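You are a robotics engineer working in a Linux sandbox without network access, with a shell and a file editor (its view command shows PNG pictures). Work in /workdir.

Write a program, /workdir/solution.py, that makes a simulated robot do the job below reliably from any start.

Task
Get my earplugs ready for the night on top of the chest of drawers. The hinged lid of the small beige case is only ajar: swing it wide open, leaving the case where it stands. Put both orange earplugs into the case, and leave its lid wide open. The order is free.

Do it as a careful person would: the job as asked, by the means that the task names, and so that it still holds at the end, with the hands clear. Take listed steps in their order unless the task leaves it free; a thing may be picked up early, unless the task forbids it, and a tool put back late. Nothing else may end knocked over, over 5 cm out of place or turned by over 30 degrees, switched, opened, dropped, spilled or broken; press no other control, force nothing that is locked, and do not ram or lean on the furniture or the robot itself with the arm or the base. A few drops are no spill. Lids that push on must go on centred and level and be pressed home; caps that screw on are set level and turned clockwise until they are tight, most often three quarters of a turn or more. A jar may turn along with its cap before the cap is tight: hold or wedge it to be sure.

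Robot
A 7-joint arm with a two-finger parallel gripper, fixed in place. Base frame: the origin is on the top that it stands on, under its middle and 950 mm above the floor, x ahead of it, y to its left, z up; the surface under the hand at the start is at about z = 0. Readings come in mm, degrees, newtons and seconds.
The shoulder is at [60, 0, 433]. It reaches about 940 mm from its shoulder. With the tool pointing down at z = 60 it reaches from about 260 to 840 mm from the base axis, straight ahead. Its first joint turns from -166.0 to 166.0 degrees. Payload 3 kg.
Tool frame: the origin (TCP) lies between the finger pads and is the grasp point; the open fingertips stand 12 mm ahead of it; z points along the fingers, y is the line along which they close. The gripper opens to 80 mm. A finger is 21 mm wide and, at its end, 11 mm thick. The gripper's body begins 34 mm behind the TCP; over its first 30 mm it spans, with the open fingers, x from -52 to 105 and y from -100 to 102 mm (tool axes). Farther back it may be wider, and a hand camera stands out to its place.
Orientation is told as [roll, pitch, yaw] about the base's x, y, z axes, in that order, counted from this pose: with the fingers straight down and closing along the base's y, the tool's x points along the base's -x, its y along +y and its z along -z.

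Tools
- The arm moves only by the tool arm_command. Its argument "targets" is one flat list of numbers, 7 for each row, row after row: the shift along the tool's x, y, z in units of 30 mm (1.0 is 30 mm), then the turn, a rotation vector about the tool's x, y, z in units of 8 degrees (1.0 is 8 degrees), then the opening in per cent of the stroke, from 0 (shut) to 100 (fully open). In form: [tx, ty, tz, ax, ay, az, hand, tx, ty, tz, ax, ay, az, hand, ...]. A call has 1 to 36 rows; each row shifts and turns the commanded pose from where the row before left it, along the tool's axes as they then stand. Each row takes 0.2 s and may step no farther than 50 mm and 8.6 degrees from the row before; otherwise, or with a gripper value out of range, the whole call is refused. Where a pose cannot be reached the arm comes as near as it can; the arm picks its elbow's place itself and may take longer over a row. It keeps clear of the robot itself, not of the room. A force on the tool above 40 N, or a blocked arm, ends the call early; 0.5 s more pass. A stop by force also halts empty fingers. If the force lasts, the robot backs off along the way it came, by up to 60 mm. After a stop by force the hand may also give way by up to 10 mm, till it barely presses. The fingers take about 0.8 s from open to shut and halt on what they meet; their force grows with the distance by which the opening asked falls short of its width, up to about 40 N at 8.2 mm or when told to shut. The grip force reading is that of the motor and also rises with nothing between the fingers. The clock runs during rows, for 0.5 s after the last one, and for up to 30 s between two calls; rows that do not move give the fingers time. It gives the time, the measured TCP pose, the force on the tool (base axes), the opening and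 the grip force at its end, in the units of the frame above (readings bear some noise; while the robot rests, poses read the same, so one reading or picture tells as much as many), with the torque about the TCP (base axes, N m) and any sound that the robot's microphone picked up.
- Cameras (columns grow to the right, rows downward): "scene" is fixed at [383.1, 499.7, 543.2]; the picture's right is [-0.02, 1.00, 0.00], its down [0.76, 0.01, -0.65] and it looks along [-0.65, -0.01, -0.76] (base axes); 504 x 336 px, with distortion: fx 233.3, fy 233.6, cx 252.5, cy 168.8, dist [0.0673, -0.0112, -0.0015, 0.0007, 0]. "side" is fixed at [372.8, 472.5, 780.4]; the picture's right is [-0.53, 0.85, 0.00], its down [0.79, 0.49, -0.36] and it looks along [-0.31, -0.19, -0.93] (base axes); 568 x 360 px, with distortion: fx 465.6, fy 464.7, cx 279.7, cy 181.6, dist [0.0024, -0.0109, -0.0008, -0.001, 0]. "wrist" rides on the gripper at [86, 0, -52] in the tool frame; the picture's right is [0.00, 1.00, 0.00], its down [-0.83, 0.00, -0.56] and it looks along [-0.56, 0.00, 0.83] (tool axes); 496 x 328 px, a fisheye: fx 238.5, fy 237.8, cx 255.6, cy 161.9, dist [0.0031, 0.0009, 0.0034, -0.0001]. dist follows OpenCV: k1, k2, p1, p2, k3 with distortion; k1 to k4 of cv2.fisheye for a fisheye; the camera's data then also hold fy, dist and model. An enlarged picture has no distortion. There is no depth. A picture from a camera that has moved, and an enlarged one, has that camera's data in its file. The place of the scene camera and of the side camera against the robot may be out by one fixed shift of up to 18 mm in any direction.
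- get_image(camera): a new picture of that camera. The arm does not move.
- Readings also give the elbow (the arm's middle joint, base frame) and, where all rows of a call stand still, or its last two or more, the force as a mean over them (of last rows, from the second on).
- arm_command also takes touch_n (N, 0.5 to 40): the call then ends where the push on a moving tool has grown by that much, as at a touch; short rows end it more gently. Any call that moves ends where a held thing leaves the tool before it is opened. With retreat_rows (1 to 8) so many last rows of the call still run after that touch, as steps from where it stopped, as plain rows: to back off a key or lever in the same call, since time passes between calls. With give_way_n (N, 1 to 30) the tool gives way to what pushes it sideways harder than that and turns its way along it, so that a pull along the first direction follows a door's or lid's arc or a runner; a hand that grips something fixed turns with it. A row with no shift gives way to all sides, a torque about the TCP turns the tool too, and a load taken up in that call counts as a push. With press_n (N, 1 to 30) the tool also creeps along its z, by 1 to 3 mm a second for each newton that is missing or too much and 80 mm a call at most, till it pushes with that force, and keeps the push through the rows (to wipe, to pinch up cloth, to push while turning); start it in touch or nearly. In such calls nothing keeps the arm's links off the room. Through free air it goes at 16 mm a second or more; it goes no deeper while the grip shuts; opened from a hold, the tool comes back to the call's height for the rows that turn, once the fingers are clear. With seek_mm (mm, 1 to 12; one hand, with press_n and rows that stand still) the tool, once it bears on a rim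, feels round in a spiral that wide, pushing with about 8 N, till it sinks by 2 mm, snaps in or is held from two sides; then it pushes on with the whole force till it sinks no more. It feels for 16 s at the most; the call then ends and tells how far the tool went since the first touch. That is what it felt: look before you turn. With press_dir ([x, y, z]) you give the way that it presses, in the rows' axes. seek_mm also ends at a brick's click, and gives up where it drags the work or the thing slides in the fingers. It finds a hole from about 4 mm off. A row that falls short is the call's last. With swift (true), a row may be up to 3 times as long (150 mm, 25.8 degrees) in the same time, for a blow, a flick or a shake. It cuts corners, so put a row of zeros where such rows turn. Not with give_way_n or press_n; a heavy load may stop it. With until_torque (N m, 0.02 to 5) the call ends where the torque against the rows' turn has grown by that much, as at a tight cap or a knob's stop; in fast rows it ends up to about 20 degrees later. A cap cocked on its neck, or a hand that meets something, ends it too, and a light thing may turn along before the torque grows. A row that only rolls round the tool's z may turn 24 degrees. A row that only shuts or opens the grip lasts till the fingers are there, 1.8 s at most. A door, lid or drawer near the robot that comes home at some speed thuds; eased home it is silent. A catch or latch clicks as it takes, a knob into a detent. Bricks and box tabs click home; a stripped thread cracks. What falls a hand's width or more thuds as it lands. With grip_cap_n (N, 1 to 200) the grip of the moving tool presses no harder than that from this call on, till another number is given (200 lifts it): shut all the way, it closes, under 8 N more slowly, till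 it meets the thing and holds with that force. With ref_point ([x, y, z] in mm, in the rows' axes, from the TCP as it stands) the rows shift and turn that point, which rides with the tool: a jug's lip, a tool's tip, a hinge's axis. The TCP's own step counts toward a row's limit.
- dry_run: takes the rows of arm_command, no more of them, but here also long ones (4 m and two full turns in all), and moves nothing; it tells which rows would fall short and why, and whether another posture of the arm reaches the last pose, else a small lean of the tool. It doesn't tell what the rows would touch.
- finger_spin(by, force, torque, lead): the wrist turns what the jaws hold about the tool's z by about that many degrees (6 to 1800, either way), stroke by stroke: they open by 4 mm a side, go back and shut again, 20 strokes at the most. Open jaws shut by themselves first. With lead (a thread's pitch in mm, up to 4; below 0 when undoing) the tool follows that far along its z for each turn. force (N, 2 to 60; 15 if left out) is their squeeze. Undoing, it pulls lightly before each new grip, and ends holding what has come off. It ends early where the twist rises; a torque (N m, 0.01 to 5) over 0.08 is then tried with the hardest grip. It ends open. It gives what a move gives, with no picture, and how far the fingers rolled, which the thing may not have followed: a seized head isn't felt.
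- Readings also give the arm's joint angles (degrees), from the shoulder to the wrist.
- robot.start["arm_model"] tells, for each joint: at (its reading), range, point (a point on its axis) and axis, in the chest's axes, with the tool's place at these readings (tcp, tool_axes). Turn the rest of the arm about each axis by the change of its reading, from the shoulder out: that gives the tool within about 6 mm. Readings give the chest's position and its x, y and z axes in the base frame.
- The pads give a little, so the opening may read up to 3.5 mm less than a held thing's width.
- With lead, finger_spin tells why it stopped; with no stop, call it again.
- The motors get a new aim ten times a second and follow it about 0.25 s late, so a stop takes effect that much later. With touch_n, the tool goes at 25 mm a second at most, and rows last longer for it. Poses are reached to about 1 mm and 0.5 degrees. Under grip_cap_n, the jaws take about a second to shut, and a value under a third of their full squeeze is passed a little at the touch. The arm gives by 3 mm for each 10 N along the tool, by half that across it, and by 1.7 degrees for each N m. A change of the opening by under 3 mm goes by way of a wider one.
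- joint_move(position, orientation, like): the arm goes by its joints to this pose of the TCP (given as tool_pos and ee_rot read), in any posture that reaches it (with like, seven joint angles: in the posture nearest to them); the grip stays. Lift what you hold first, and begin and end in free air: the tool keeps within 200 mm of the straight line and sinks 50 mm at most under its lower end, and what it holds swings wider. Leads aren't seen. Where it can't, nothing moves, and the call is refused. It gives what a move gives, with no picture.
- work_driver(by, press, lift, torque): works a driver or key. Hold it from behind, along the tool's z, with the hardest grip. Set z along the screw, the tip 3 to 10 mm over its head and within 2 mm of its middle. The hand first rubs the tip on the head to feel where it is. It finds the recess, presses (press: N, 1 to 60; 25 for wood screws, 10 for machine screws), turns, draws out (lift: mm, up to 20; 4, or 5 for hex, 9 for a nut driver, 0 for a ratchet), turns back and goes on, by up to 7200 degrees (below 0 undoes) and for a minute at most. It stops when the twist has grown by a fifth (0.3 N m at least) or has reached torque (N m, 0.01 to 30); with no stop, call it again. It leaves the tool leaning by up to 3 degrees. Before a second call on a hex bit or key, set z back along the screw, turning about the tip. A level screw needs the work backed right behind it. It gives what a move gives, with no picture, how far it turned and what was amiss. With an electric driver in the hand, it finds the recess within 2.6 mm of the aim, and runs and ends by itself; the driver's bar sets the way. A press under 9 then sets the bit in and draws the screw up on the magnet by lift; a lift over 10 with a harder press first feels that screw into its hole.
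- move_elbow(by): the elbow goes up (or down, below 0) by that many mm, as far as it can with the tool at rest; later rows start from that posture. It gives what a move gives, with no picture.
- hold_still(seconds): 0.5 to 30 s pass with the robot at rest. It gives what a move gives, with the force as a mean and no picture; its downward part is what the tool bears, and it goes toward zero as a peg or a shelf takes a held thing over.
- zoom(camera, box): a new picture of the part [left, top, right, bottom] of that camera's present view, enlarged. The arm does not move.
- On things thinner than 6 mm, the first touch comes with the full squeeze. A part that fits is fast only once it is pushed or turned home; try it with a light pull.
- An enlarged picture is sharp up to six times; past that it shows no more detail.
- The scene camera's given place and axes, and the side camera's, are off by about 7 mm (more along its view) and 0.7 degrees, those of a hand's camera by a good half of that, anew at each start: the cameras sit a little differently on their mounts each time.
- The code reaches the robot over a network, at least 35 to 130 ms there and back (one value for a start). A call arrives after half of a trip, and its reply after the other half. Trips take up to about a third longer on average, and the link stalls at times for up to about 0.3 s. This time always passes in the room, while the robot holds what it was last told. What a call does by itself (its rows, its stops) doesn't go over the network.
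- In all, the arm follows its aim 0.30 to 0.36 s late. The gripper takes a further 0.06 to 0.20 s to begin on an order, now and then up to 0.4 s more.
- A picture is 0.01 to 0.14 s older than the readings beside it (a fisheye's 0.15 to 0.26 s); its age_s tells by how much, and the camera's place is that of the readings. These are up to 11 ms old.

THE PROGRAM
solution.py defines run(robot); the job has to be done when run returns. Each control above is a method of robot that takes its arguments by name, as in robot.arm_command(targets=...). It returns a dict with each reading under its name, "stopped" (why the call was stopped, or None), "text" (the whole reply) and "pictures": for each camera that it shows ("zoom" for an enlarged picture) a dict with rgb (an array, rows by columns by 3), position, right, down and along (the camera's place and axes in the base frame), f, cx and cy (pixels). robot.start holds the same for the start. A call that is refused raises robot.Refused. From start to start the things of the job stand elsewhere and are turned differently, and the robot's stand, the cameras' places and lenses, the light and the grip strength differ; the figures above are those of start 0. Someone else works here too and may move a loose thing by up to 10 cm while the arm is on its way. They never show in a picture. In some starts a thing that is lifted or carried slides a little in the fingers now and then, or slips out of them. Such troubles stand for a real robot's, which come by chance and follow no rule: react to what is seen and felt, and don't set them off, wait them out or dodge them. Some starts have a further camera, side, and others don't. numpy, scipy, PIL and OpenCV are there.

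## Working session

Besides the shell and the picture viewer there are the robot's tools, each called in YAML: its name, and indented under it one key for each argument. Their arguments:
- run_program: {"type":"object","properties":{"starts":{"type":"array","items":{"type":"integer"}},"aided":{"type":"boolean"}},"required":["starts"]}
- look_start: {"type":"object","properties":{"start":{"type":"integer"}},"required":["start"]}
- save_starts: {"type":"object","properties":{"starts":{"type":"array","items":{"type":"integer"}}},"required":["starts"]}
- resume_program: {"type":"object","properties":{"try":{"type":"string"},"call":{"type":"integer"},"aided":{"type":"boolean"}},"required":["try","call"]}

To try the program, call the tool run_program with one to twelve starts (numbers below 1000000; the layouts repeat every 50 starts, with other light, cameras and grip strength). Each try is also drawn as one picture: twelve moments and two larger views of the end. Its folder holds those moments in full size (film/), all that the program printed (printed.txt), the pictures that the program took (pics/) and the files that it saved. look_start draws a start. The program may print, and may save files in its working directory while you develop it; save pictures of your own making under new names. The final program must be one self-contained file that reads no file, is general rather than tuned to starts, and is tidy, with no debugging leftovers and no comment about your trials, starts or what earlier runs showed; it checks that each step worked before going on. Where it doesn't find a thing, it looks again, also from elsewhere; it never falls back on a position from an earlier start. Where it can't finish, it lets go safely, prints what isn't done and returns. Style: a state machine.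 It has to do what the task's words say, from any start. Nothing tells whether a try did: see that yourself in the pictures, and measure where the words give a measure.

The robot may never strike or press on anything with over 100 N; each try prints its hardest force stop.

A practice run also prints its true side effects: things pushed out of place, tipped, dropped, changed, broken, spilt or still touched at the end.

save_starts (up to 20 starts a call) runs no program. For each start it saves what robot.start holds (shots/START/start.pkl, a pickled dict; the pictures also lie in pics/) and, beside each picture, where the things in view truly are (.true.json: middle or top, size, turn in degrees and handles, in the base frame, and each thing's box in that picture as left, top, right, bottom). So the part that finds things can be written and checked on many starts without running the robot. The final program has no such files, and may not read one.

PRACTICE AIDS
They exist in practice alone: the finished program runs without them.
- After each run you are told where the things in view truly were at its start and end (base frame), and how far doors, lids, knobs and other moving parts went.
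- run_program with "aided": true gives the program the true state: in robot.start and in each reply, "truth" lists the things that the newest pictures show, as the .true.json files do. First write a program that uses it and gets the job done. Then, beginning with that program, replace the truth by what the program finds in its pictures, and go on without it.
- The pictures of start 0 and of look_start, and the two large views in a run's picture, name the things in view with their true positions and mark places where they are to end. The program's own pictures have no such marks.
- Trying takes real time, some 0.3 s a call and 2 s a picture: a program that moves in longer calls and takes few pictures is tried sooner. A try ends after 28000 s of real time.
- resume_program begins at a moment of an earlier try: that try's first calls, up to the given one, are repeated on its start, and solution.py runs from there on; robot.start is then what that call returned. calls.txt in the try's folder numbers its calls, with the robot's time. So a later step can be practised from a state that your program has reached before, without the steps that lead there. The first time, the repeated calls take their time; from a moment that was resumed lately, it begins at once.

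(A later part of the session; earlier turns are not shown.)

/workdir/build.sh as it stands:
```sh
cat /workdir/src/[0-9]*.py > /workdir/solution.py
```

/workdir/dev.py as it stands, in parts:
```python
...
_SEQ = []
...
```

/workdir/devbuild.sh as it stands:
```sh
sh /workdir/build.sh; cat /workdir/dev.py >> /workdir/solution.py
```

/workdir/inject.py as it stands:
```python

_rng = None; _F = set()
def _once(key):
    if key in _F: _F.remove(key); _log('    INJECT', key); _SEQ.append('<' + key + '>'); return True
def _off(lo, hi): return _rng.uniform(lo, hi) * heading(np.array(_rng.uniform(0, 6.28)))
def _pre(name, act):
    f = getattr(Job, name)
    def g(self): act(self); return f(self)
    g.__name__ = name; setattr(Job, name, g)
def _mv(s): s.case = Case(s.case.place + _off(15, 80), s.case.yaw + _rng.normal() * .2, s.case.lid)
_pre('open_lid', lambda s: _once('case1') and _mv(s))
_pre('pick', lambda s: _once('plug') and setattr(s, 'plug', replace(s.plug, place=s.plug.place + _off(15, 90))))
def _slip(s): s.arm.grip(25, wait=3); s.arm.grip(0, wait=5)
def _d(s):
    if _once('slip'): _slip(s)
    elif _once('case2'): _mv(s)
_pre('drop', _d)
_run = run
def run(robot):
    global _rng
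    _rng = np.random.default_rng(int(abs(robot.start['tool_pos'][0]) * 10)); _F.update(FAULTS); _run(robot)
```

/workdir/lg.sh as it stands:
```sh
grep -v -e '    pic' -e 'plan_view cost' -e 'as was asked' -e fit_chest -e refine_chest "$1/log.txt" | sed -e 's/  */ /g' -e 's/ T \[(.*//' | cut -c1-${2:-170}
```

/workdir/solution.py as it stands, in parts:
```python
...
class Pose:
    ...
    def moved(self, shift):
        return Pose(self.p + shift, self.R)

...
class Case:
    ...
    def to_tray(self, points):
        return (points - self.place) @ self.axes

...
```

```bash
cd /workdir; sh devbuild.sh; echo "FAULTS=['case1','plug','slip','case2']" >> solution.py; cat inject.py >> solution.py
```

```text
(no output)
```

run_program:
  starts: [234,235,241,243,244,245,247,249]
  aided: true

```text
start 234: the program ran to its end; ended at 523 s after 259 calls; force stops 0; side effects: none; picture: runs/042_start234/film.png
truly, at the start (base frame, mm): earplug case lid middle [603.0, 92.0, 178.0], turned to 29.6 degrees (shut 0.0, open 115.0); orange earplug middle [420.0, -100.0, 154.0], turned -90.0 degrees; beige earplug case middle [601.0, 89.0, 158.0], turned -33.0 degrees; orange earplug middle [360.0, 0.0, 154.0], turned -90.0 degrees; black usb charger middle [290.0, 160.0, 163.0], turned 0.0 degrees
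truly, at the end (base frame, mm): earplug case lid middle [617.0, 119.0, 183.0], turned to 115.0 degrees (shut 0.0, open 115.0); orange earplug middle [606.0, 100.0, 159.0], turned -118.0 degrees; beige earplug case middle [600.0, 91.0, 158.0], turned -32.0 degrees; orange earplug middle [605.0, 84.0, 159.0], turned -130.0 degrees; black usb charger middle [290.0, 160.0, 163.0], turned 0.0 degrees
truly, parts that move: earplug case lid turns from 0 (shut) to 115 (open) degrees: 29.6 at the start, 29.5 to 115 on the way, 115 at the end; top chest drawer slides from 0 (shut) to 343 (open) mm: 0 at the start, 0 to 0 on the way, 0 at the end; second chest drawer slides from 0 (shut) to 343 (open) mm: 0 at the start, 0 to 0 on the way, 0 at the end
Done: both earplugs lie in the case and its lid is wide open.
F F V S i <case1> L i S i L i L i c <plug> P c P h <slip> D h i c c S i c P h <case2> D i put_down i S i c P h D i c P h D i c W
areas [0.99, 1.95] stops 0 travelfail 0

start 235: the program ran to its end; ended at 563 s after 278 calls; force stops 0; side effects: none; picture: runs/042_start235/film.png
truly, at the start (base frame, mm): earplug case lid middle [115.0, 369.0, 28.0], turned to 29.6 degrees (shut 0.0, open 115.0); orange earplug middle [163.0, 445.0, 4.0], turned 135.0 degrees; beige earplug case middle [112.0, 371.0, 8.0], turned -113.0 degrees; orange earplug middle [276.0, 417.0, 4.0], turned 135.0 degrees; black usb charger middle [438.0, 354.0, 13.0], turned -135.0 degrees
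truly, at the end (base frame, mm): earplug case lid middle [143.0, 358.0, 33.0], turned to 115.0 degrees (shut 0.0, open 115.0); orange earplug middle [113.0, 380.0, 9.0], turned -158.0 degrees; beige earplug case middle [112.0, 370.0, 8.0], turned -113.0 degrees; orange earplug middle [102.0, 370.0, 9.0], turned 175.0 degrees; black usb charger middle [438.0, 354.0, 13.0], turned -135.0 degrees
truly, parts that move: earplug case lid turns from 0 (shut) to 115 (open) degrees: 29.6 at the start, 29.4 to 115 on the way, 115 at the end; top chest drawer slides from 0 (shut) to 343 (open) mm: 0 at the start, 0 to 0 on the way, 0 at the end; second chest drawer slides from 0 (shut) to 343 (open) mm: 0 at the start, 0 to 0 on the way, 0 at the end
Done: both earplugs lie in the case and its lid is wide open.
F F V S i <case1> L i S i L i L i c <plug> P c P h <slip> D h i c c S i c P h <case2> D i put_down i S i c P h D i c P h D i c W
areas [0.87, 1.9] stops 0 travelfail 0

start 241: the program ran to its end; ended at 448 s after 234 calls; force stops 0; side effects: none; picture: runs/042_start241/film.png
truly, at the start (base frame, mm): earplug case lid middle [443.0, -27.0, 28.0], turned to 29.6 degrees (shut 0.0, open 115.0); orange earplug middle [380.0, 200.0, 4.0], turned 90.0 degrees; beige earplug case middle [439.0, -25.0, 8.0], turned -114.0 degrees; orange earplug middle [440.0, 100.0, 4.0], turned 90.0 degrees; black usb charger middle [510.0, -60.0, 13.0], turned 180.0 degrees; microfibre cloth middle [842.0, 120.0, -147.0]; lid middle [1060.0, 188.0, 60.0], turned 0.0 degrees
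truly, at the end (base frame, mm): earplug case lid middle [473.0, -37.0, 33.0], turned to 114.5 degrees (shut 0.0, open 115.0); orange earplug middle [446.0, -18.0, 9.0], turned -70.0 degrees; beige earplug case middle [443.0, -24.0, 8.0], turned -113.0 degrees; orange earplug middle [443.0, -33.0, 9.0], turned -155.0 degrees; black usb charger middle [510.0, -60.0, 13.0], turned 180.0 degrees
truly, parts that move: earplug case lid turns from 0 (shut) to 115 (open) degrees: 29.6 at the start, 29.1 to 114.5 on the way, 114.5 at the end; top chest drawer slides from 0 (shut) to 343 (open) mm: 0 at the start, 0 to 0 on the way, 0 at the end; second chest drawer slides from 0 (shut) to 343 (open) mm: 0 at the start, 0 to 0 on the way, 0 at the end
Done: both earplugs lie in the case and its lid is wide open.
F F V S i <case1> L i S i L i L i c <plug> P c P h <slip> D h i c c P h <case2> D i put_down i S i c P h D i c P h D i c W
areas [0.88, 1.77] stops 0 travelfail 0

start 243: the program ran to its end; ended at 473 s after 235 calls; force stops 0; side effects: none; picture: runs/042_start243/film.png
truly, at the start (base frame, mm): earplug case lid middle [573.0, 98.0, 178.0], turned to 29.6 degrees (shut 0.0, open 115.0); beige earplug case middle [569.0, 100.0, 158.0], turned -116.0 degrees; orange earplug middle [360.0, 0.0, 154.0], turned -90.0 degrees; black usb charger middle [290.0, 160.0, 163.0], turned 0.0 degrees
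truly, at the end (base frame, mm): earplug case lid middle [600.0, 84.0, 183.0], turned to 115.0 degrees (shut 0.0, open 115.0); orange earplug middle [580.0, 95.0, 159.0], turned 152.0 degrees; beige earplug case middle [571.0, 99.0, 158.0], turned -116.0 degrees; orange earplug middle [566.0, 108.0, 159.0], turned -22.0 degrees; black usb charger middle [290.0, 160.0, 163.0], turned 0.0 degrees
truly, parts that move: earplug case lid turns from 0 (shut) to 115 (open) degrees: 29.6 at the start, 29.6 to 115 on the way, 115 at the end; top chest drawer slides from 0 (shut) to 343 (open) mm: 0 at the start, 0 to 0 on the way, 0 at the end; second chest drawer slides from 0 (shut) to 343 (open) mm: 0 at the start, 0 to 0 on the way, 0 at the end
Done: both earplugs lie in the case and its lid is wide open.
F F V S i <case1> L i S i L i L i c <plug> P c P h <slip> D h i c c P h <case2> D i put_down i S i c P h D i c P h D i c W
areas [0.98, 1.94] stops 0 travelfail 0

start 244: the program ran to its end; ended at 480 s after 249 calls; force stops 0; side effects: none; picture: runs/042_start244/film.png
truly, at the start (base frame, mm): earplug case lid middle [266.0, 518.0, 28.0], turned to 29.6 degrees (shut 0.0, open 115.0); orange earplug middle [198.0, 481.0, 4.0], turned 135.0 degrees; beige earplug case middle [263.0, 516.0, 8.0], turned -58.0 degrees; orange earplug middle [311.0, 453.0, 4.0], turned 135.0 degrees; black usb charger middle [474.0, 389.0, 13.0], turned -135.0 degrees
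truly, at the end (base frame, mm): earplug case lid middle [291.0, 535.0, 33.0], turned to 115.0 degrees (shut 0.0, open 115.0); orange earplug middle [253.0, 514.0, 9.0], turned -157.0 degrees; beige earplug case middle [263.0, 517.0, 8.0], turned -57.0 degrees; orange earplug middle [272.0, 513.0, 9.0], turned 70.0 degrees; black usb charger middle [474.0, 389.0, 13.0], turned -135.0 degrees
truly, parts that move: earplug case lid turns from 0 (shut) to 115 (open) degrees: 29.6 at the start, 29.3 to 115 on the way, 115 at the end; top chest drawer slides from 0 (shut) to 343 (open) mm: 0 at the start, 0 to 0 on the way, 0 at the end
Done: both earplugs lie in the case and its lid is wide open.
F F V S i <case1> L i S i L i L i c <plug> P c P h <slip> D h i c P h <case2> D i put_down i S i c P h D i c P h D i c W
areas [0.94, 2.02] stops 0 travelfail 0

start 245: the program ran to its end; ended at 494 s after 255 calls; force stops 0; side effects: none; picture: runs/042_start245/film.png
truly, at the start (base frame, mm): earplug case lid middle [292.0, 476.0, 28.0], turned to 29.6 degrees (shut 0.0, open 115.0); orange earplug middle [163.0, 445.0, 4.0], turned 135.0 degrees; beige earplug case middle [295.0, 473.0, 8.0], turned 47.0 degrees; orange earplug middle [276.0, 417.0, 4.0], turned 135.0 degrees; black usb charger middle [438.0, 354.0, 13.0], turned -135.0 degrees
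truly, at the end (base frame, mm): earplug case lid middle [270.0, 494.0, 33.0], turned to 114.3 degrees (shut 0.0, open 115.0); orange earplug middle [287.0, 479.0, 9.0], turned 124.0 degrees; beige earplug case middle [294.0, 472.0, 8.0], turned 47.0 degrees; orange earplug middle [299.0, 471.0, 9.0], turned -44.0 degrees; black usb charger middle [438.0, 354.0, 13.0], turned -135.0 degrees
truly, parts that move: earplug case lid turns from 0 (shut) to 115 (open) degrees: 29.6 at the start, 29.5 to 114.3 on the way, 114.3 at the end; top chest drawer slides from 0 (shut) to 343 (open) mm: 0 at the start, 0 to 0 on the way, 0 at the end
Done: both earplugs lie in the case and its lid is wide open.
F F V S i <case1> L i S i L i L i c <plug> P c P h <slip> D h i c P clear_plug i c P h <case2> D i put_down i S i c P h D i c P h D i c W
areas [0.95, 2.04] stops 0 travelfail 0

start 247: the program ran to its end; ended at 612 s after 306 calls; force stops 0; side effects: none; picture: runs/042_start247/film.png
truly, at the start (base frame, mm): earplug case lid middle [582.0, -137.0, 178.0], turned to 29.6 degrees (shut 0.0, open 115.0); orange earplug middle [420.0, -100.0, 154.0], turned -90.0 degrees; beige earplug case middle [580.0, -133.0, 158.0], turned -155.0 degrees; orange earplug middle [360.0, 0.0, 154.0], turned -90.0 degrees; face cloth middle [819.0, 21.0, 153.0]; top chest drawer middle [600.0, 54.0, 10.0], slid to 0.0 (shut 0.0, open 343.0)
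truly, at the end (base frame, mm): earplug case lid middle [597.0, -170.0, 183.0], turned to 112.6 degrees (shut 0.0, open 115.0); orange earplug middle [582.0, -153.0, 159.0], turned 112.0 degrees; beige earplug case middle [583.0, -141.0, 158.0], turned -155.0 degrees; orange earplug middle [580.0, -135.0, 159.0], turned -95.0 degrees; black usb charger middle [290.0, 160.0, 163.0], turned 0.0 degrees; face cloth middle [819.0, 21.0, 153.0]
truly, parts that move: earplug case lid turns from 0 (shut) to 115 (open) degrees: 29.6 at the start, 29.5 to 112.7 on the way, 112.6 at the end; top chest drawer slides from 0 (shut) to 343 (open) mm: 0 at the start, 0 to 0 on the way, 0 at the end; second chest drawer slides from 0 (shut) to 343 (open) mm: 0 at the start, 0 to 0 on the way, 0 at the end
Done: both earplugs lie in the case and its lid is wide open.
F F V S i <case1> L i S i L i L i L i L i c <plug> P c P h <slip> D h i c c S i c P h <case2> D i put_down i S i c P h D i c P h D i c W
areas [1.03, 1.96] stops 0 travelfail 0

start 249: the program ran to its end; ended at 469 s after 234 calls; force stops 0; side effects: none; picture: runs/042_start249/film.png
truly, at the start (base frame, mm): earplug case lid middle [388.0, 424.0, 28.0], turned to 29.6 degrees (shut 0.0, open 115.0); orange earplug middle [198.0, 481.0, 4.0], turned 135.0 degrees; beige earplug case middle [389.0, 420.0, 8.0], turned 12.0 degrees; orange earplug middle [311.0, 453.0, 4.0], turned 135.0 degrees; black usb charger middle [474.0, 389.0, 13.0], turned -135.0 degrees
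truly, at the end (base frame, mm): earplug case lid middle [383.0, 458.0, 33.0], turned to 114.3 degrees (shut 0.0, open 115.0); orange earplug middle [400.0, 418.0, 9.0], turned 115.0 degrees; beige earplug case middle [389.0, 426.0, 8.0], turned 10.0 degrees; orange earplug middle [386.0, 429.0, 9.0], turned 139.0 degrees; black usb charger middle [474.0, 389.0, 13.0], turned -135.0 degrees
truly, parts that move: earplug case lid turns from 0 (shut) to 115 (open) degrees: 29.6 at the start, 29.4 to 114.3 on the way, 114.3 at the end; top chest drawer slides from 0 (shut) to 343 (open) mm: 0 at the start, 0 to 0 on the way, 0 at the end
Done: both earplugs lie in the case and its lid is wide open.
F F V S i <case1> L i S i L i L i c <plug> P c P h <slip> D h i c c P h <case2> D i put_down i S i c P h D i c P h D i c W
areas [0.89, 1.85] stops 0 travelfail 0
```

```bash
cd /workdir; cat >> inject.py <<'E'
_plan_drop = plan_drop
def plan_drop(planner, now, case, held, width, inside):
    plan = _plan_drop(planner, now, case, held, width, inside)
    if plan and _SEQ[-1] == 'drop' and (_once('rim2') if len(inside) else _once('rim1')):
        P = plan.path[-1]; at = case.to_tray(P.p + P.R @ held.place); axis = P.R @ held.axis @ case.axes
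        goal = np.array([_rng.choice([-1, 1]) * _rng.uniform(15, 22), -3, 0]) if abs(axis[0]) > .6 else np.array([0, -_rng.uniform(10, 16), 0])
        plan.path = plan.path.moved(case.axes @ ((goal - at) * [1, 1, 0]))
    return plan
E
sh devbuild.sh; echo "FAULTS=['rim1','rim2']" >> solution.py; cat inject.py >> solution.py
```

```text
(no output)
```

run_program:
  starts: [200,201,202,207,210,211,214,226]
  aided: true

```text
start 200: the program ran to its end; ended at 287 s after 128 calls; force stops 0; side effects: none; picture: runs/043_start200/film.png
truly, at the start (base frame, mm): earplug case lid middle [185.0, 397.0, 28.0], turned to 29.6 degrees (shut 0.0, open 115.0); orange earplug middle [198.0, 481.0, 4.0], turned 135.0 degrees; beige earplug case middle [187.0, 393.0, 8.0], turned 19.0 degrees; orange earplug middle [311.0, 453.0, 4.0], turned 135.0 degrees; black usb charger middle [474.0, 389.0, 13.0], turned -135.0 degrees
truly, at the end (base frame, mm): earplug case lid middle [173.0, 428.0, 33.0], turned to 114.3 degrees (shut 0.0, open 115.0); orange earplug middle [184.0, 386.0, 9.0], turned 38.0 degrees; beige earplug case middle [184.0, 396.0, 8.0], turned 18.0 degrees; orange earplug middle [185.0, 395.0, 9.0], turned -56.0 degrees; black usb charger middle [474.0, 389.0, 13.0], turned -135.0 degrees
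truly, parts that move: earplug case lid turns from 0 (shut) to 115 (open) degrees: 29.6 at the start, 29.1 to 114.3 on the way, 114.3 at the end
Done: both earplugs lie in the case and its lid is wide open.
F F V S i L i L i L i c P h D <rim1> h D i c P h D <rim2> h D i c W
areas [0.93, 1.94] stops 0 travelfail 2

start 201: the program ran to its end; ended at 278 s after 125 calls; force stops 0; side effects: none; picture: runs/043_start201/film.png
truly, at the start (base frame, mm): earplug case lid middle [144.0, 369.0, 28.0], turned to 29.6 degrees (shut 0.0, open 115.0); orange earplug middle [163.0, 445.0, 4.0], turned 135.0 degrees; beige earplug case middle [141.0, 372.0, 8.0], turned -143.0 degrees; orange earplug middle [276.0, 417.0, 4.0], turned 135.0 degrees; black usb charger middle [438.0, 354.0, 13.0], turned -135.0 degrees
truly, at the end (base frame, mm): earplug case lid middle [163.0, 344.0, 33.0], turned to 115.0 degrees (shut 0.0, open 115.0); orange earplug middle [150.0, 374.0, 9.0], turned 123.0 degrees; beige earplug case middle [142.0, 370.0, 8.0], turned -142.0 degrees; orange earplug middle [151.0, 364.0, 9.0], turned -119.0 degrees; black usb charger middle [438.0, 354.0, 13.0], turned -135.0 degrees
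truly, parts that move: earplug case lid turns from 0 (shut) to 115 (open) degrees: 29.6 at the start, 29.2 to 115 on the way, 115 at the end; second chest drawer slides from 0 (shut) to 343 (open) mm: 0 at the start, 0 to 0 on the way, 0 at the end
Done: both earplugs lie in the case and its lid is wide open.
F F V S i L i L i c P h D <rim1> h D i c P h D <rim2> h D i c W
areas [1.0, 2.03] stops 0 travelfail 2

start 202: the program ran to its end; ended at 272 s after 119 calls; force stops 0; side effects: none; picture: runs/043_start202/film.png
truly, at the start (base frame, mm): earplug case lid middle [383.0, -473.0, 178.0], turned to 29.6 degrees (shut 0.0, open 115.0); orange earplug middle [226.0, -368.0, 154.0], turned -135.0 degrees; beige earplug case middle [384.0, -477.0, 158.0], turned 17.0 degrees; orange earplug middle [255.0, -255.0, 154.0], turned -135.0 degrees; black usb charger middle [318.0, -92.0, 163.0], turned -45.0 degrees
truly, at the end (base frame, mm): earplug case lid middle [374.0, -444.0, 183.0], turned to 115.0 degrees (shut 0.0, open 115.0); orange earplug middle [381.0, -486.0, 159.0], turned -87.0 degrees; beige earplug case middle [383.0, -475.0, 158.0], turned 16.0 degrees; orange earplug middle [388.0, -477.0, 159.0], turned 82.0 degrees; black usb charger middle [318.0, -92.0, 163.0], turned -45.0 degrees
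truly, parts that move: earplug case lid turns from 0 (shut) to 115 (open) degrees: 29.6 at the start, 29.5 to 115 on the way, 115 at the end; top chest drawer slides from 0 (shut) to 343 (open) mm: 0 at the start, 0 to 0 on the way, 0 at the end
Done: both earplugs lie in the case and its lid is wide open.
F F V S i L i L i c P h D <rim1> h D i c P h D <rim2> h D i c W
areas [0.91, 1.87] stops 0 travelfail 2

start 207: the program ran to its end; ended at 229 s after 103 calls; force stops 0; side effects: none; picture: runs/043_start207/film.png
truly, at the start (base frame, mm): earplug case lid middle [600.0, 153.0, 178.0], turned to 29.6 degrees (shut 0.0, open 115.0); orange earplug middle [420.0, -100.0, 154.0], turned -90.0 degrees; beige earplug case middle [597.0, 156.0, 158.0], turned -141.0 degrees; orange earplug middle [360.0, 0.0, 154.0], turned -90.0 degrees; black usb charger middle [290.0, 160.0, 163.0], turned 0.0 degrees
truly, at the end (base frame, mm): earplug case lid middle [619.0, 130.0, 183.0], turned to 111.0 degrees (shut 0.0, open 115.0); orange earplug middle [608.0, 161.0, 159.0], turned 60.0 degrees; beige earplug case middle [599.0, 154.0, 158.0], turned -140.0 degrees; orange earplug middle [594.0, 148.0, 159.0], turned -156.0 degrees; black usb charger middle [290.0, 160.0, 163.0], turned 0.0 degrees; face cloth middle [819.0, 21.0, 153.0]
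truly, parts that move: earplug case lid turns from 0 (shut) to 115 (open) degrees: 29.6 at the start, 29.5 to 111 on the way, 111 at the end; top chest drawer slides from 0 (shut) to 343 (open) mm: 0 at the start, 0 to 0 on the way, 0 at the end; second chest drawer slides from 0 (shut) to 343 (open) mm: 0 at the start, 0 to 0 on the way, 0 at the end
Done: both earplugs lie in the case and its lid is wide open.
F F V S i L i c P h D <rim1> h D i c P h D <rim2> h D i c W
areas [0.94, 1.92] stops 0 travelfail 2

start 210: the program ran to its end; ended at 290 s after 131 calls; force stops 0; side effects: none; picture: runs/043_start210/film.png
truly, at the start (base frame, mm): earplug case lid middle [378.0, 129.0, 178.0], turned to 29.6 degrees (shut 0.0, open 115.0); orange earplug middle [420.0, -100.0, 154.0], turned -90.0 degrees; beige earplug case middle [381.0, 131.0, 158.0], turned 126.0 degrees; orange earplug middle [360.0, 0.0, 154.0], turned -90.0 degrees
truly, at the end (base frame, mm): earplug case lid middle [355.0, 109.0, 183.0], turned to 115.0 degrees (shut 0.0, open 115.0); orange earplug middle [383.0, 128.0, 159.0], turned -113.0 degrees; beige earplug case middle [382.0, 128.0, 158.0], turned 126.0 degrees; orange earplug middle [375.0, 121.0, 159.0], turned -129.0 degrees; black usb charger middle [290.0, 160.0, 163.0], turned 0.0 degrees
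truly, parts that move: earplug case lid turns from 0 (shut) to 115 (open) degrees: 29.6 at the start, 29.5 to 115 on the way, 115 at the end; top chest drawer slides from 0 (shut) to 343 (open) mm: 0 at the start, 0 to 0 on the way, 0 at the end; second chest drawer slides from 0 (shut) to 343 (open) mm: 0 at the start, 0 to 0 on the way, 0 at the end
Done: both earplugs lie in the case and its lid is wide open.
F F V S i L i L i c P h D <rim1> h D i c P h D <rim2> h D i c W
areas [0.89, 1.91] stops 0 travelfail 2

start 211: the program ran to its end; ended at 248 s after 116 calls; force stops 0; side effects: none; picture: runs/043_start211/film.png
truly, at the start (base frame, mm): earplug case lid middle [369.0, 474.0, 28.0], turned to 29.6 degrees (shut 0.0, open 115.0); orange earplug middle [198.0, 481.0, 4.0], turned 135.0 degrees; beige earplug case middle [371.0, 470.0, 8.0], turned 27.0 degrees; orange earplug middle [311.0, 453.0, 4.0], turned 135.0 degrees; black usb charger middle [474.0, 389.0, 13.0], turned -135.0 degrees
truly, at the end (base frame, mm): earplug case lid middle [354.0, 499.0, 33.0], turned to 114.0 degrees (shut 0.0, open 115.0); orange earplug middle [367.0, 467.0, 9.0], turned 111.0 degrees; beige earplug case middle [369.0, 470.0, 8.0], turned 27.0 degrees; orange earplug middle [370.0, 459.0, 9.0], turned 108.0 degrees; black usb charger middle [474.0, 389.0, 13.0], turned -135.0 degrees
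truly, parts that move: earplug case lid turns from 0 (shut) to 115 (open) degrees: 29.6 at the start, 29.3 to 114 on the way, 114 at the end
Done: both earplugs lie in the case and its lid is wide open.
F F V S i L i L i c P h D <rim1> h D i c P h D <rim2> h D i c W
areas [0.87, 1.97] stops 0 travelfail 2

start 214: the program ran to its end; ended at 254 s after 109 calls; force stops 0; side effects: none; picture: runs/043_start214/film.png
truly, at the start (base frame, mm): earplug case lid middle [507.0, 136.0, 178.0], turned to 29.6 degrees (shut 0.0, open 115.0); orange earplug middle [420.0, -100.0, 154.0], turned -90.0 degrees; beige earplug case middle [504.0, 133.0, 158.0], turned -41.0 degrees; orange earplug middle [360.0, 0.0, 154.0], turned -90.0 degrees; black usb charger middle [290.0, 160.0, 163.0], turned 0.0 degrees
truly, at the end (base frame, mm): earplug case lid middle [528.0, 162.0, 183.0], turned to 115.0 degrees (shut 0.0, open 115.0); orange earplug middle [511.0, 131.0, 159.0], turned -132.0 degrees; beige earplug case middle [507.0, 136.0, 158.0], turned -40.0 degrees; orange earplug middle [514.0, 141.0, 159.0], turned -118.0 degrees; black usb charger middle [290.0, 160.0, 163.0], turned 0.0 degrees
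truly, parts that move: earplug case lid turns from 0 (shut) to 115 (open) degrees: 29.6 at the start, 29.4 to 115 on the way, 115 at the end; top chest drawer slides from 0 (shut) to 343 (open) mm: 0 at the start, 0 to 0 on the way, 0 at the end; second chest drawer slides from 0 (shut) to 343 (open) mm: 0 at the start, 0 to 0 on the way, 0 at the end
Done: both earplugs lie in the case and its lid is wide open.
F F V S i L i L i c P h D <rim1> h D i c P h D <rim2> h D i c W
areas [1.0, 2.11] stops 0 travelfail 2

start 226: the program ran to its end; ended at 305 s after 145 calls; force stops 0; side effects: none; picture: runs/043_start226/film.png
truly, at the start (base frame, mm): earplug case lid middle [124.0, 352.0, 28.0], turned to 29.6 degrees (shut 0.0, open 115.0); orange earplug middle [198.0, 481.0, 4.0], turned 135.0 degrees; beige earplug case middle [125.0, 349.0, 8.0], turned 23.0 degrees; orange earplug middle [311.0, 453.0, 4.0], turned 135.0 degrees; face cloth middle [2.0, 113.0, 3.0]
truly, at the end (base frame, mm): earplug case lid middle [112.0, 379.0, 33.0], turned to 114.0 degrees (shut 0.0, open 115.0); orange earplug middle [131.0, 352.0, 9.0], turned 57.0 degrees; beige earplug case middle [125.0, 349.0, 8.0], turned 23.0 degrees; orange earplug middle [121.0, 346.0, 9.0], turned 63.0 degrees; black usb charger middle [474.0, 389.0, 13.0], turned -135.0 degrees
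truly, parts that move: earplug case lid turns from 0 (shut) to 115 (open) degrees: 29.6 at the start, 29.4 to 114 on the way, 114 at the end; top chest drawer slides from 0 (shut) to 343 (open) mm: 0 at the start, 0 to 0 on the way, 0 at the end
Done: both earplugs lie in the case and its lid is wide open.
F F V S i L i L i L i L i c P h D <rim1> h D i c P h D <rim2> h D i c W
areas [0.95, 1.92] stops 0 travelfail 3
```

```bash
cd /workdir; sed -i 's/plan.path = plan.path.moved(case.axes @ ((goal - at) \* \[1, 1, 0\]))/plan.path.p[1:] += case.axes @ ((goal - at) * [1, 1, 0])/' inject.py; sh devbuild.sh; echo "FAULTS=['rim1','rim2']" >> solution.py; cat inject.py >> solution.py; tail -3 inject.py; sh lg.sh runs/043_start226 190 | sed -n '/^open_lid/,/^choose/p' | head -44
```

```text
        goal = np.array([_rng.choice([-1, 1]) * _rng.uniform(15, 22), -3, 0]) if abs(axis[0]) > .6 else np.array([0, -_rng.uniform(10, 16), 0])
        plan.path.p[1:] += case.axes @ ((goal - at) * [1, 1, 0])
    return plan
open_lid call 23 t 58.0
 plan_lid cost 46 op 68 lean 7 at [115.2 369.4 90.8] q [ 40. 33. 19. 146. -110. 4. -128.] pinch 53.6 to 58 (1.3s)
 REFUSED 27 joint_move it found no way there; nothing moved
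 TRAVEL FAILED [ 31. 5. 28. 170. -36. 5. -132.]
inspect call 27 t 67.1
 fit_case 1v [125.2 347.7 -0.9] yaw 22.9 lid 29.5 ERR [-0.4 -1.3 -0.9] -0.1 -0.1 sup 0.67 (0.8s)
 fit_case 1v [127.5 347.9 -0.9] yaw -155.8 lid 65.2 ERR [ 1.9 -2. -0.9] -178.8 35.6 sup 0.10 (0.7s)
 in_tray amount 0.00
open_lid call 31 t 72.0
 plan_lid cost 50 op 68 lean 0 at [119.6 360.9 88.3] q [ 77. 27. -6. 157. -33. -5. -188.] pinch 53.6 to 46 (1.0s)
 grip 67.6 -> 67.8 0.1 [128. 341.4 83.4] [0.4, -0.3, -0.4]
 fit_case 1v [125.2 348.2 -0.9] yaw 23.2 lid 32.8 ERR [-0.1 -0.8 -0.9] 0.2 3.2 sup 0.60 (0.6s)
 fit_case 2v [125.1 348. -0.9] yaw 23.3 lid 30.5 ERR [-0.3 -0.9 -0.9] 0.3 0.9 sup 0.59 (1.3s)
 grip 0 -> 53.9 2.0 [128.2 340.9 37.5] [-0.7, 0.7, 0.2]
 grip 67.6 -> 67.8 0.2 [124.6 348.7 44.6] [0.8, 0.1, 0.7]
inspect call 41 t 97.0
 fit_case 1v [123.6 348.8 -0.9] yaw 23.1 lid 44.5 ERR [-0.9 -1. -0.9] 0.1 -0.4 sup 0.70 (1.0s)
 fit_case 1v [122.6 348.3 -0.9] yaw -157.4 lid 30.1 ERR [-2. -1.1 -0.9] 179.6 -14.8 sup 0.15 (0.9s)
 in_tray amount 0.00
open_lid call 48 t 108.4
 plan_lid cost 38 op 68 lean 28 at [120.7 355.5 96. ] q [ 81. 25. -3. 152. 138. 26. 7.] pinch 53.6 to 68 (2.0s)
 grip 67.6 -> 67.8 0.0 [132.9 327.2 83.2] [-0.5, 0.0, -0.2]
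 fit_case 1v [123.9 349. -0.9] yaw 23.1 lid 39.2 ERR [-0.5 -0.9 -0.9] 0.1 -5.7 sup 0.49 (0.8s)
 fit_case 2v [123.9 348.8 -0.9] yaw 23.4 lid 44.5 ERR [-0.6 -1.1 -0.9] 0.4 -0.4 sup 0.53 (1.9s)
 grip 0 -> 53.8 3.7 [125.2 346.3 43.6] [0.3, 0.6, 1.4]
 grip 67.6 -> 67.7 0.0 [119.8 358.3 50. ] [0.2, -0.2, 0.2]
inspect call 60 t 138.2
 fit_case 1v [123.8 347.7 -0.9] yaw 22.9 lid 65.4 ERR [-0.7 -1.2 -0.9] -0.1 0.6 sup 0.84 (1.0s)
 fit_case 1v [124. 347.8 -0.9] yaw -157.6 lid 98.1 ERR [-0.5 -1.1 -0.9] 179.4 33.3 sup 0.33 (0.9s)
 in_tray amount 0.00
open_lid call 65 t 146.2
 plan_lid cost 23 op 20 lean 38 at [142. 416.2 84.1] q [ -1. 50. 47. 148. -13. 19. 25.] pinch 6.0 to 114 (3.3s)
 grip 20.0 -> 19.8 0.1 [166.8 357.7 85.5] [-0.3, 0.3, 0.3]
 fit_case 1v [123.1 348.1 -0.9] yaw 24.1 lid 64.4 ERR [-1.1 -0.4 -0.9] 1.1 -0.4 sup 0.56 (0.7s)
 fit_case 2v [123.8 347.5 -0.9] yaw 22.8 lid 65.9 ERR [-0.8 -1.2 -0.9] -0.2 1.1 sup 0.55 (1.4s)
 grip 0 -> 6.4 6.3 [140.2 362.9 50.7] [0.5, -0.6, 1.0]
 grip 20.0 -> 20.7 0.0 [128.5 393.5 48. ] [-0.1, 0.5, -0.5]
inspect call 77 t 181.3
 fit_case 1v [124.2 348. -0.9] yaw 22.4 lid 113.5 ERR [-1.1 -0.6 -0.9] -0.6 -0.4 sup 1.01 (0.8s)
 fit_case 1v [122.7 350. -0.9] yaw -156.4 lid 51.5 ERR [-1.7 1.8 -0.9] -179.4 -62.4 sup 0.47 (0.8s)
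 in_tray amount 0.00
choose_plug call 82 t 187.7
```

run_program:
  starts: [207,214,211,202,201,210]
  aided: true

```text
start 207: the program ran to its end; ended at 209 s after 90 calls; force stops 0; side effects: none; picture: runs/044_start207/film.png
truly, at the start (base frame, mm): earplug case lid middle [600.0, 153.0, 178.0], turned to 29.6 degrees (shut 0.0, open 115.0); orange earplug middle [420.0, -100.0, 154.0], turned -90.0 degrees; beige earplug case middle [597.0, 156.0, 158.0], turned -141.0 degrees; orange earplug middle [360.0, 0.0, 154.0], turned -90.0 degrees; black usb charger middle [290.0, 160.0, 163.0], turned 0.0 degrees
truly, at the end (base frame, mm): earplug case lid middle [620.0, 130.0, 183.0], turned to 112.1 degrees (shut 0.0, open 115.0); orange earplug middle [605.0, 162.0, 159.0], turned -55.0 degrees; beige earplug case middle [599.0, 155.0, 158.0], turned -141.0 degrees; orange earplug middle [599.0, 144.0, 159.0], turned 127.0 degrees; black usb charger middle [290.0, 160.0, 163.0], turned 0.0 degrees; face cloth middle [819.0, 21.0, 153.0]
truly, parts that move: earplug case lid turns from 0 (shut) to 115 (open) degrees: 29.6 at the start, 29 to 112.1 on the way, 112.1 at the end; top chest drawer slides from 0 (shut) to 343 (open) mm: 0 at the start, 0 to 0 on the way, 0 at the end; second chest drawer slides from 0 (shut) to 343 (open) mm: 0 at the start, 0 to 0 on the way, 0 at the end
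Done: both earplugs lie in the case and its lid is wide open.
F F V S i L i c P h D <rim1> i c P h D <rim2> i c W
areas [0.94, 1.97] stops 0 travelfail 0

start 214: the program ran to its end; ended at 245 s after 101 calls; force stops 0; side effects: none; picture: runs/044_start214/film.png
truly, at the start (base frame, mm): earplug case lid middle [507.0, 136.0, 178.0], turned to 29.6 degrees (shut 0.0, open 115.0); orange earplug middle [420.0, -100.0, 154.0], turned -90.0 degrees; beige earplug case middle [504.0, 133.0, 158.0], turned -41.0 degrees; orange earplug middle [360.0, 0.0, 154.0], turned -90.0 degrees; black usb charger middle [290.0, 160.0, 163.0], turned 0.0 degrees
truly, at the end (base frame, mm): earplug case lid middle [527.0, 161.0, 183.0], turned to 114.6 degrees (shut 0.0, open 115.0); orange earplug middle [496.0, 143.0, 159.0], turned 171.0 degrees; beige earplug case middle [506.0, 136.0, 158.0], turned -41.0 degrees; orange earplug middle [519.0, 137.0, 159.0], turned 50.0 degrees; black usb charger middle [290.0, 160.0, 163.0], turned 0.0 degrees
truly, parts that move: earplug case lid turns from 0 (shut) to 115 (open) degrees: 29.6 at the start, 29.5 to 114.6 on the way, 114.6 at the end; top chest drawer slides from 0 (shut) to 343 (open) mm: 0 at the start, 0 to 0 on the way, 0 at the end; second chest drawer slides from 0 (shut) to 343 (open) mm: 0 at the start, 0 to 0 on the way, 0 at the end
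Done: both earplugs lie in the case and its lid is wide open.
F F V S i L i L i c P h D <rim1> i c P h D <rim2> i c W
areas [0.84, 1.97] stops 0 travelfail 0

start 211: the program ran to its end; ended at 237 s after 105 calls; force stops 0; side effects: none; picture: runs/044_start211/film.png
truly, at the start (base frame, mm): earplug case lid middle [369.0, 474.0, 28.0], turned to 29.6 degrees (shut 0.0, open 115.0); orange earplug middle [198.0, 481.0, 4.0], turned 135.0 degrees; beige earplug case middle [371.0, 470.0, 8.0], turned 27.0 degrees; orange earplug middle [311.0, 453.0, 4.0], turned 135.0 degrees; black usb charger middle [474.0, 389.0, 13.0], turned -135.0 degrees
truly, at the end (base frame, mm): earplug case lid middle [351.0, 503.0, 33.0], turned to 115.0 degrees (shut 0.0, open 115.0); orange earplug middle [372.0, 464.0, 9.0], turned -75.0 degrees; beige earplug case middle [366.0, 473.0, 8.0], turned 27.0 degrees; orange earplug middle [378.0, 475.0, 9.0], turned -15.0 degrees; black usb charger middle [474.0, 389.0, 13.0], turned -135.0 degrees
truly, parts that move: earplug case lid turns from 0 (shut) to 115 (open) degrees: 29.6 at the start, 29.2 to 115 on the way, 115 at the end
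Done: both earplugs lie in the case and its lid is wide open.
F F V S i L i L i c P h D <rim1> i c P h D <rim2> i c W
areas [0.91, 1.98] stops 0 travelfail 0

start 202: the program ran to its end; ended at 295 s after 129 calls; force stops 1, the hardest at 40 N; side effects: none; picture: runs/044_start202/film.png
truly, at the start (base frame, mm): earplug case lid middle [383.0, -473.0, 178.0], turned to 29.6 degrees (shut 0.0, open 115.0); orange earplug middle [226.0, -368.0, 154.0], turned -135.0 degrees; beige earplug case middle [384.0, -477.0, 158.0], turned 17.0 degrees; orange earplug middle [255.0, -255.0, 154.0], turned -135.0 degrees; black usb charger middle [318.0, -92.0, 163.0], turned -45.0 degrees
truly, at the end (base frame, mm): earplug case lid middle [373.0, -445.0, 183.0], turned to 115.0 degrees (shut 0.0, open 115.0); orange earplug middle [376.0, -485.0, 159.0], turned 94.0 degrees; beige earplug case middle [382.0, -476.0, 158.0], turned 17.0 degrees; orange earplug middle [383.0, -475.0, 159.0], turned -98.0 degrees; black usb charger middle [318.0, -92.0, 163.0], turned -45.0 degrees
truly, parts that move: earplug case lid turns from 0 (shut) to 115 (open) degrees: 29.6 at the start, 29.3 to 115 on the way, 115 at the end; top chest drawer slides from 0 (shut) to 343 (open) mm: 0 at the start, 0 to 0 on the way, 0 at the end
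Done: both earplugs lie in the case and its lid is wide open.
F F V S i L i L i c P h D <rim1> i tip_in i c P h D <rim2> i c W
areas [0.17, 0.92, 1.95] stops 1 travelfail 0

start 201: the program ran to its end; ended at 284 s after 124 calls; force stops 0; side effects: none; picture: runs/044_start201/film.png
truly, at the start (base frame, mm): earplug case lid middle [144.0, 369.0, 28.0], turned to 29.6 degrees (shut 0.0, open 115.0); orange earplug middle [163.0, 445.0, 4.0], turned 135.0 degrees; beige earplug case middle [141.0, 372.0, 8.0], turned -143.0 degrees; orange earplug middle [276.0, 417.0, 4.0], turned 135.0 degrees; black usb charger middle [438.0, 354.0, 13.0], turned -135.0 degrees
truly, at the end (base frame, mm): earplug case lid middle [161.0, 345.0, 33.0], turned to 114.5 degrees (shut 0.0, open 115.0); orange earplug middle [148.0, 381.0, 9.0], turned -101.0 degrees; beige earplug case middle [140.0, 371.0, 8.0], turned -141.0 degrees; orange earplug middle [148.0, 365.0, 9.0], turned -55.0 degrees; black usb charger middle [438.0, 354.0, 13.0], turned -135.0 degrees
truly, parts that move: earplug case lid turns from 0 (shut) to 115 (open) degrees: 29.6 at the start, 29.3 to 114.5 on the way, 114.5 at the end; second chest drawer slides from 0 (shut) to 343 (open) mm: 0 at the start, 0 to 0 on the way, 0 at the end
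Done: both earplugs lie in the case and its lid is wide open.
F F V S i L i L i c P h D <rim1> i c P h D <rim2> i tip_in i c W
areas [1.04, 1.43, 2.13] stops 0 travelfail 0

start 210: the program ran to its end; ended at 278 s after 119 calls; force stops 0; side effects: none; picture: runs/044_start210/film.png
truly, at the start (base frame, mm): earplug case lid middle [378.0, 129.0, 178.0], turned to 29.6 degrees (shut 0.0, open 115.0); orange earplug middle [420.0, -100.0, 154.0], turned -90.0 degrees; beige earplug case middle [381.0, 131.0, 158.0], turned 126.0 degrees; orange earplug middle [360.0, 0.0, 154.0], turned -90.0 degrees
truly, at the end (base frame, mm): earplug case lid middle [354.0, 109.0, 183.0], turned to 115.0 degrees (shut 0.0, open 115.0); orange earplug middle [384.0, 121.0, 159.0], turned 35.0 degrees; beige earplug case middle [381.0, 128.0, 158.0], turned 125.0 degrees; orange earplug middle [381.0, 138.0, 159.0], turned -132.0 degrees; black usb charger middle [290.0, 160.0, 163.0], turned 0.0 degrees
truly, parts that move: earplug case lid turns from 0 (shut) to 115 (open) degrees: 29.6 at the start, 28.9 to 115 on the way, 115 at the end; top chest drawer slides from 0 (shut) to 343 (open) mm: 0 at the start, 0 to 0 on the way, 0 at the end; second chest drawer slides from 0 (shut) to 343 (open) mm: 0 at the start, 0 to 0 on the way, 0 at the end
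Done: both earplugs lie in the case and its lid is wide open.
F F V S i L i L i c P h D <rim1> i c P h D <rim2> i c W
areas [0.9, 1.87] stops 0 travelfail 0
```

```bash
cd /workdir; ls; ls src; wc -l src/*; cat build.sh; grep -n STOP runs/044_start202/log.txt | head
```

```text
a.txt
ana_ik.py
b.txt
body.py
build.sh
colstat.py
dev.py
devbuild.sh
exp_head.py
inject.py
kin0.py
lg.sh
lib0.py
mont.py
ortho.py
pics
runs
shots
show.py
solution.py
src
start0
t_cal.py
t_cal2.py
t_cal3.py
t_carry.py
t_case.py
t_chest.py
t_chest2.py
t_col.py
t_creep.py
t_dbg.py
t_dbg2.py
t_dims.py
t_flip.py
t_hand.py
t_mem.py
t_moved.py
t_open.py
t_pinch.py
t_plan.py
t_push.py
t_scoop.py
t_search.py
t_touch.py
t_touch2.py
t_x.py
tab.py
trace.py
two.sh
v
00_head.py
10_kin.py
20_cam.py
22_calib.py
24_case.py
26_plug.py
28_search.py
40_plan.py
42_views.py
44_lid.py
46_carry.py
50_arm.py
60_sight.py
70_job.py
  165 src/00_head.py
  106 src/10_kin.py
  142 src/20_cam.py
  108 src/22_calib.py
  145 src/24_case.py
  100 src/26_plug.py
   62 src/28_search.py
  194 src/40_plan.py
   30 src/42_views.py
  151 src/44_lid.py
  129 src/46_carry.py
   64 src/50_arm.py
   71 src/60_sight.py
  347 src/70_job.py
 1814 total
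cat /workdir/src/[0-9]*.py > /workdir/solution.py
68:    STOP 63 arm_command stopped in row 10: the force on the tool changed by as much as was asked; the commanded pose now lies on the row's line, as far along as the tool got [225.4, -368.6, 162.1] [-0.2, 0.5, 0.4]
107:    STOP 107 arm_command stopped in row 7: the force on the tool passed its limit at 40 N (the readings are from after the stop); the commanded pose is now the measured one [255.4, -255.2, 162.8] [0.0, -0.4, -0.5]
```

```bash
cd /workdir; sed -n 85,125p runs/044_start202/log.txt | cut -c1-260
```

```text
    in_tray amount 0.17 T [([-24.0, 6.0, 20.0], 90), ([-59.0, 249.0, 5.0], 90)] (0.0s)
tip_in call 83 t 197.6
    plan_tipping cost 11 op 0 lean 0 at [ 353.6 -483.8  236.7] q [ -61.   18.    0.  126.   -0.   36. -157.] (0.4s)
    grip 0 -> 0.1 10.4 [ 328.6 -486.6  236.7] [-0.1, -0.3, 0.9]
    grip 26 -> 26.2 0.1 [ 353.  -485.1  236.5] [-1.3, 0.5, -0.3]
inspect call 90 t 216.4
    plan_view cost 7 op 26 lean 19 at [ 387.5 -462.7  270.6] q [-59.  14.   6. 129. -35.  30. -96.] (0.3s)
    pic 93
    fit_case 1v [ 381.9 -476.9  149.2] yaw 15.9 lid 115.7 ERR [-0.4 -0.8 -0.8] -1.1 0.7 sup 0.82 (0.8s)
    fit_case 1v [ 381.5 -477.4  149.2] yaw -163.1 lid 18.8 ERR [-0.9 -1.2 -0.8] 179.9 -96.2 sup 0.50 (0.8s)
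    in_tray amount 0.92 T [([-8.0, -5.0, 10.0], 90), ([-61.0, 248.0, 5.0], 90)] (0.0s)
choose_plug call 93 t 220.2
    plan_view cost 15 op 26 lean 19 at [ 243.8 -246.2  259.6] q [ -88.   -8.   17.  158. -136.  -18.  -75.] (0.2s)
    pic 97
    plugs_around [[ 253.8 -255.1  153.2] yaw -45 len 23.8] T [([376.0, -484.0, 159.0], 98.0), ([255.0, -255.0, 154.0], -135.0)] (0.1s)
pick call 97 t 227.5
    plan_drop cost 26 op 17 lean 24 at [ 381.1 -477.2  185.9] q [-61.  30.   2. 103.  12.  69. -67.] spot [ 0.   3.  29.4] axis [ 1.  -0.3 -0. ] (2.4s)
    drop_costs [0. 0. 0. 0.] (2.4s)
    plan_pick cost 11 op 26 lean 0 at [ 253.8 -255.1  161.2] q [-53. -11.  -0. 171.  -0.  20.  -7.] (0.5s)
    grip 26 -> 26.2 0.2 [ 253.9 -254.7  219.2] [-0.3, 0.5, -0.7]
    pic 105
    plugs_around [[ 255.4 -254.8  153.2] yaw -45 len 25.2] T [([376.0, -484.0, 159.0], 98.0), ([255.0, -255.0, 154.0], -135.0)] (0.1s)
    STOP 107 arm_command stopped in row 7: the force on the tool passed its limit at 40 N (the readings are from after the stop); the commanded pose is now the measured one [255.4, -255.2, 162.8] [0.0, -0.4, -0.5]
    grip 0 -> 7.2 20.9 [ 255.1 -254.9  163. ] [-0.4, 0.2, -0.2]
check_hold call 110 t 256.6
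    pic 112
    plug_in_hand [[-1.8  0.   9.8] yaw 180 len 25.2] T [[0.8, 0.2, 8.9]] (0.0s)
drop call 112 t 257.7
    plan_drop cost 22 op 16 lean 24 at [ 379.3 -478.   185.7] q [-61.  30.   2. 103.  11.  69. -67.] spot [ 0.   3.  27.6] axis [ 1.  -0.3  0. ] (2.7s)
    INJECT rim2
    pic 117
    plug_in_hand [[-0.6  0.   9.8] yaw 180 len 25.2] T [[0.8, -0.5, 8.3]] (0.0s)
    fit_case 1v [ 382.5 -476.2  149.2] yaw 15.8 lid 114.9 ERR [ 0.5 -0.4 -0.8] -1.2 -0.1 sup 0.69 (0.8s)
    grip 16.2 -> 16.1 0.0 [ 402.6 -476.9  185.3] [-0.8, 0.0, -0.8]
inspect call 120 t 276.6
    plan_view cost 11 op 16 lean 19 at [ 370.1 -467.3  270.6] q [ -94.   14.   36.  137.   -7.   13. -195.] (0.3s)
    pic 126
    fit_case 1v [ 382.8 -477.4  149.2] yaw 16.7 lid 115.8 ERR [ 0.3 -1.6 -0.8] -0.3 0.8 sup 0.97 (0.9s)
    fit_case 1v [ 383.3 -477.7  149.2] yaw -163.6 lid 19.0 ERR [ 0.8 -2.  -0.8] 179.4 -96.0 sup 0.53 (0.7s)
    in_tray amount 1.95 T [([-9.0, -5.0, 10.0], 90), ([1.0, 2.0, 10.0], 90)] (0.0s)
choose_plug call 126 t 285.7
```

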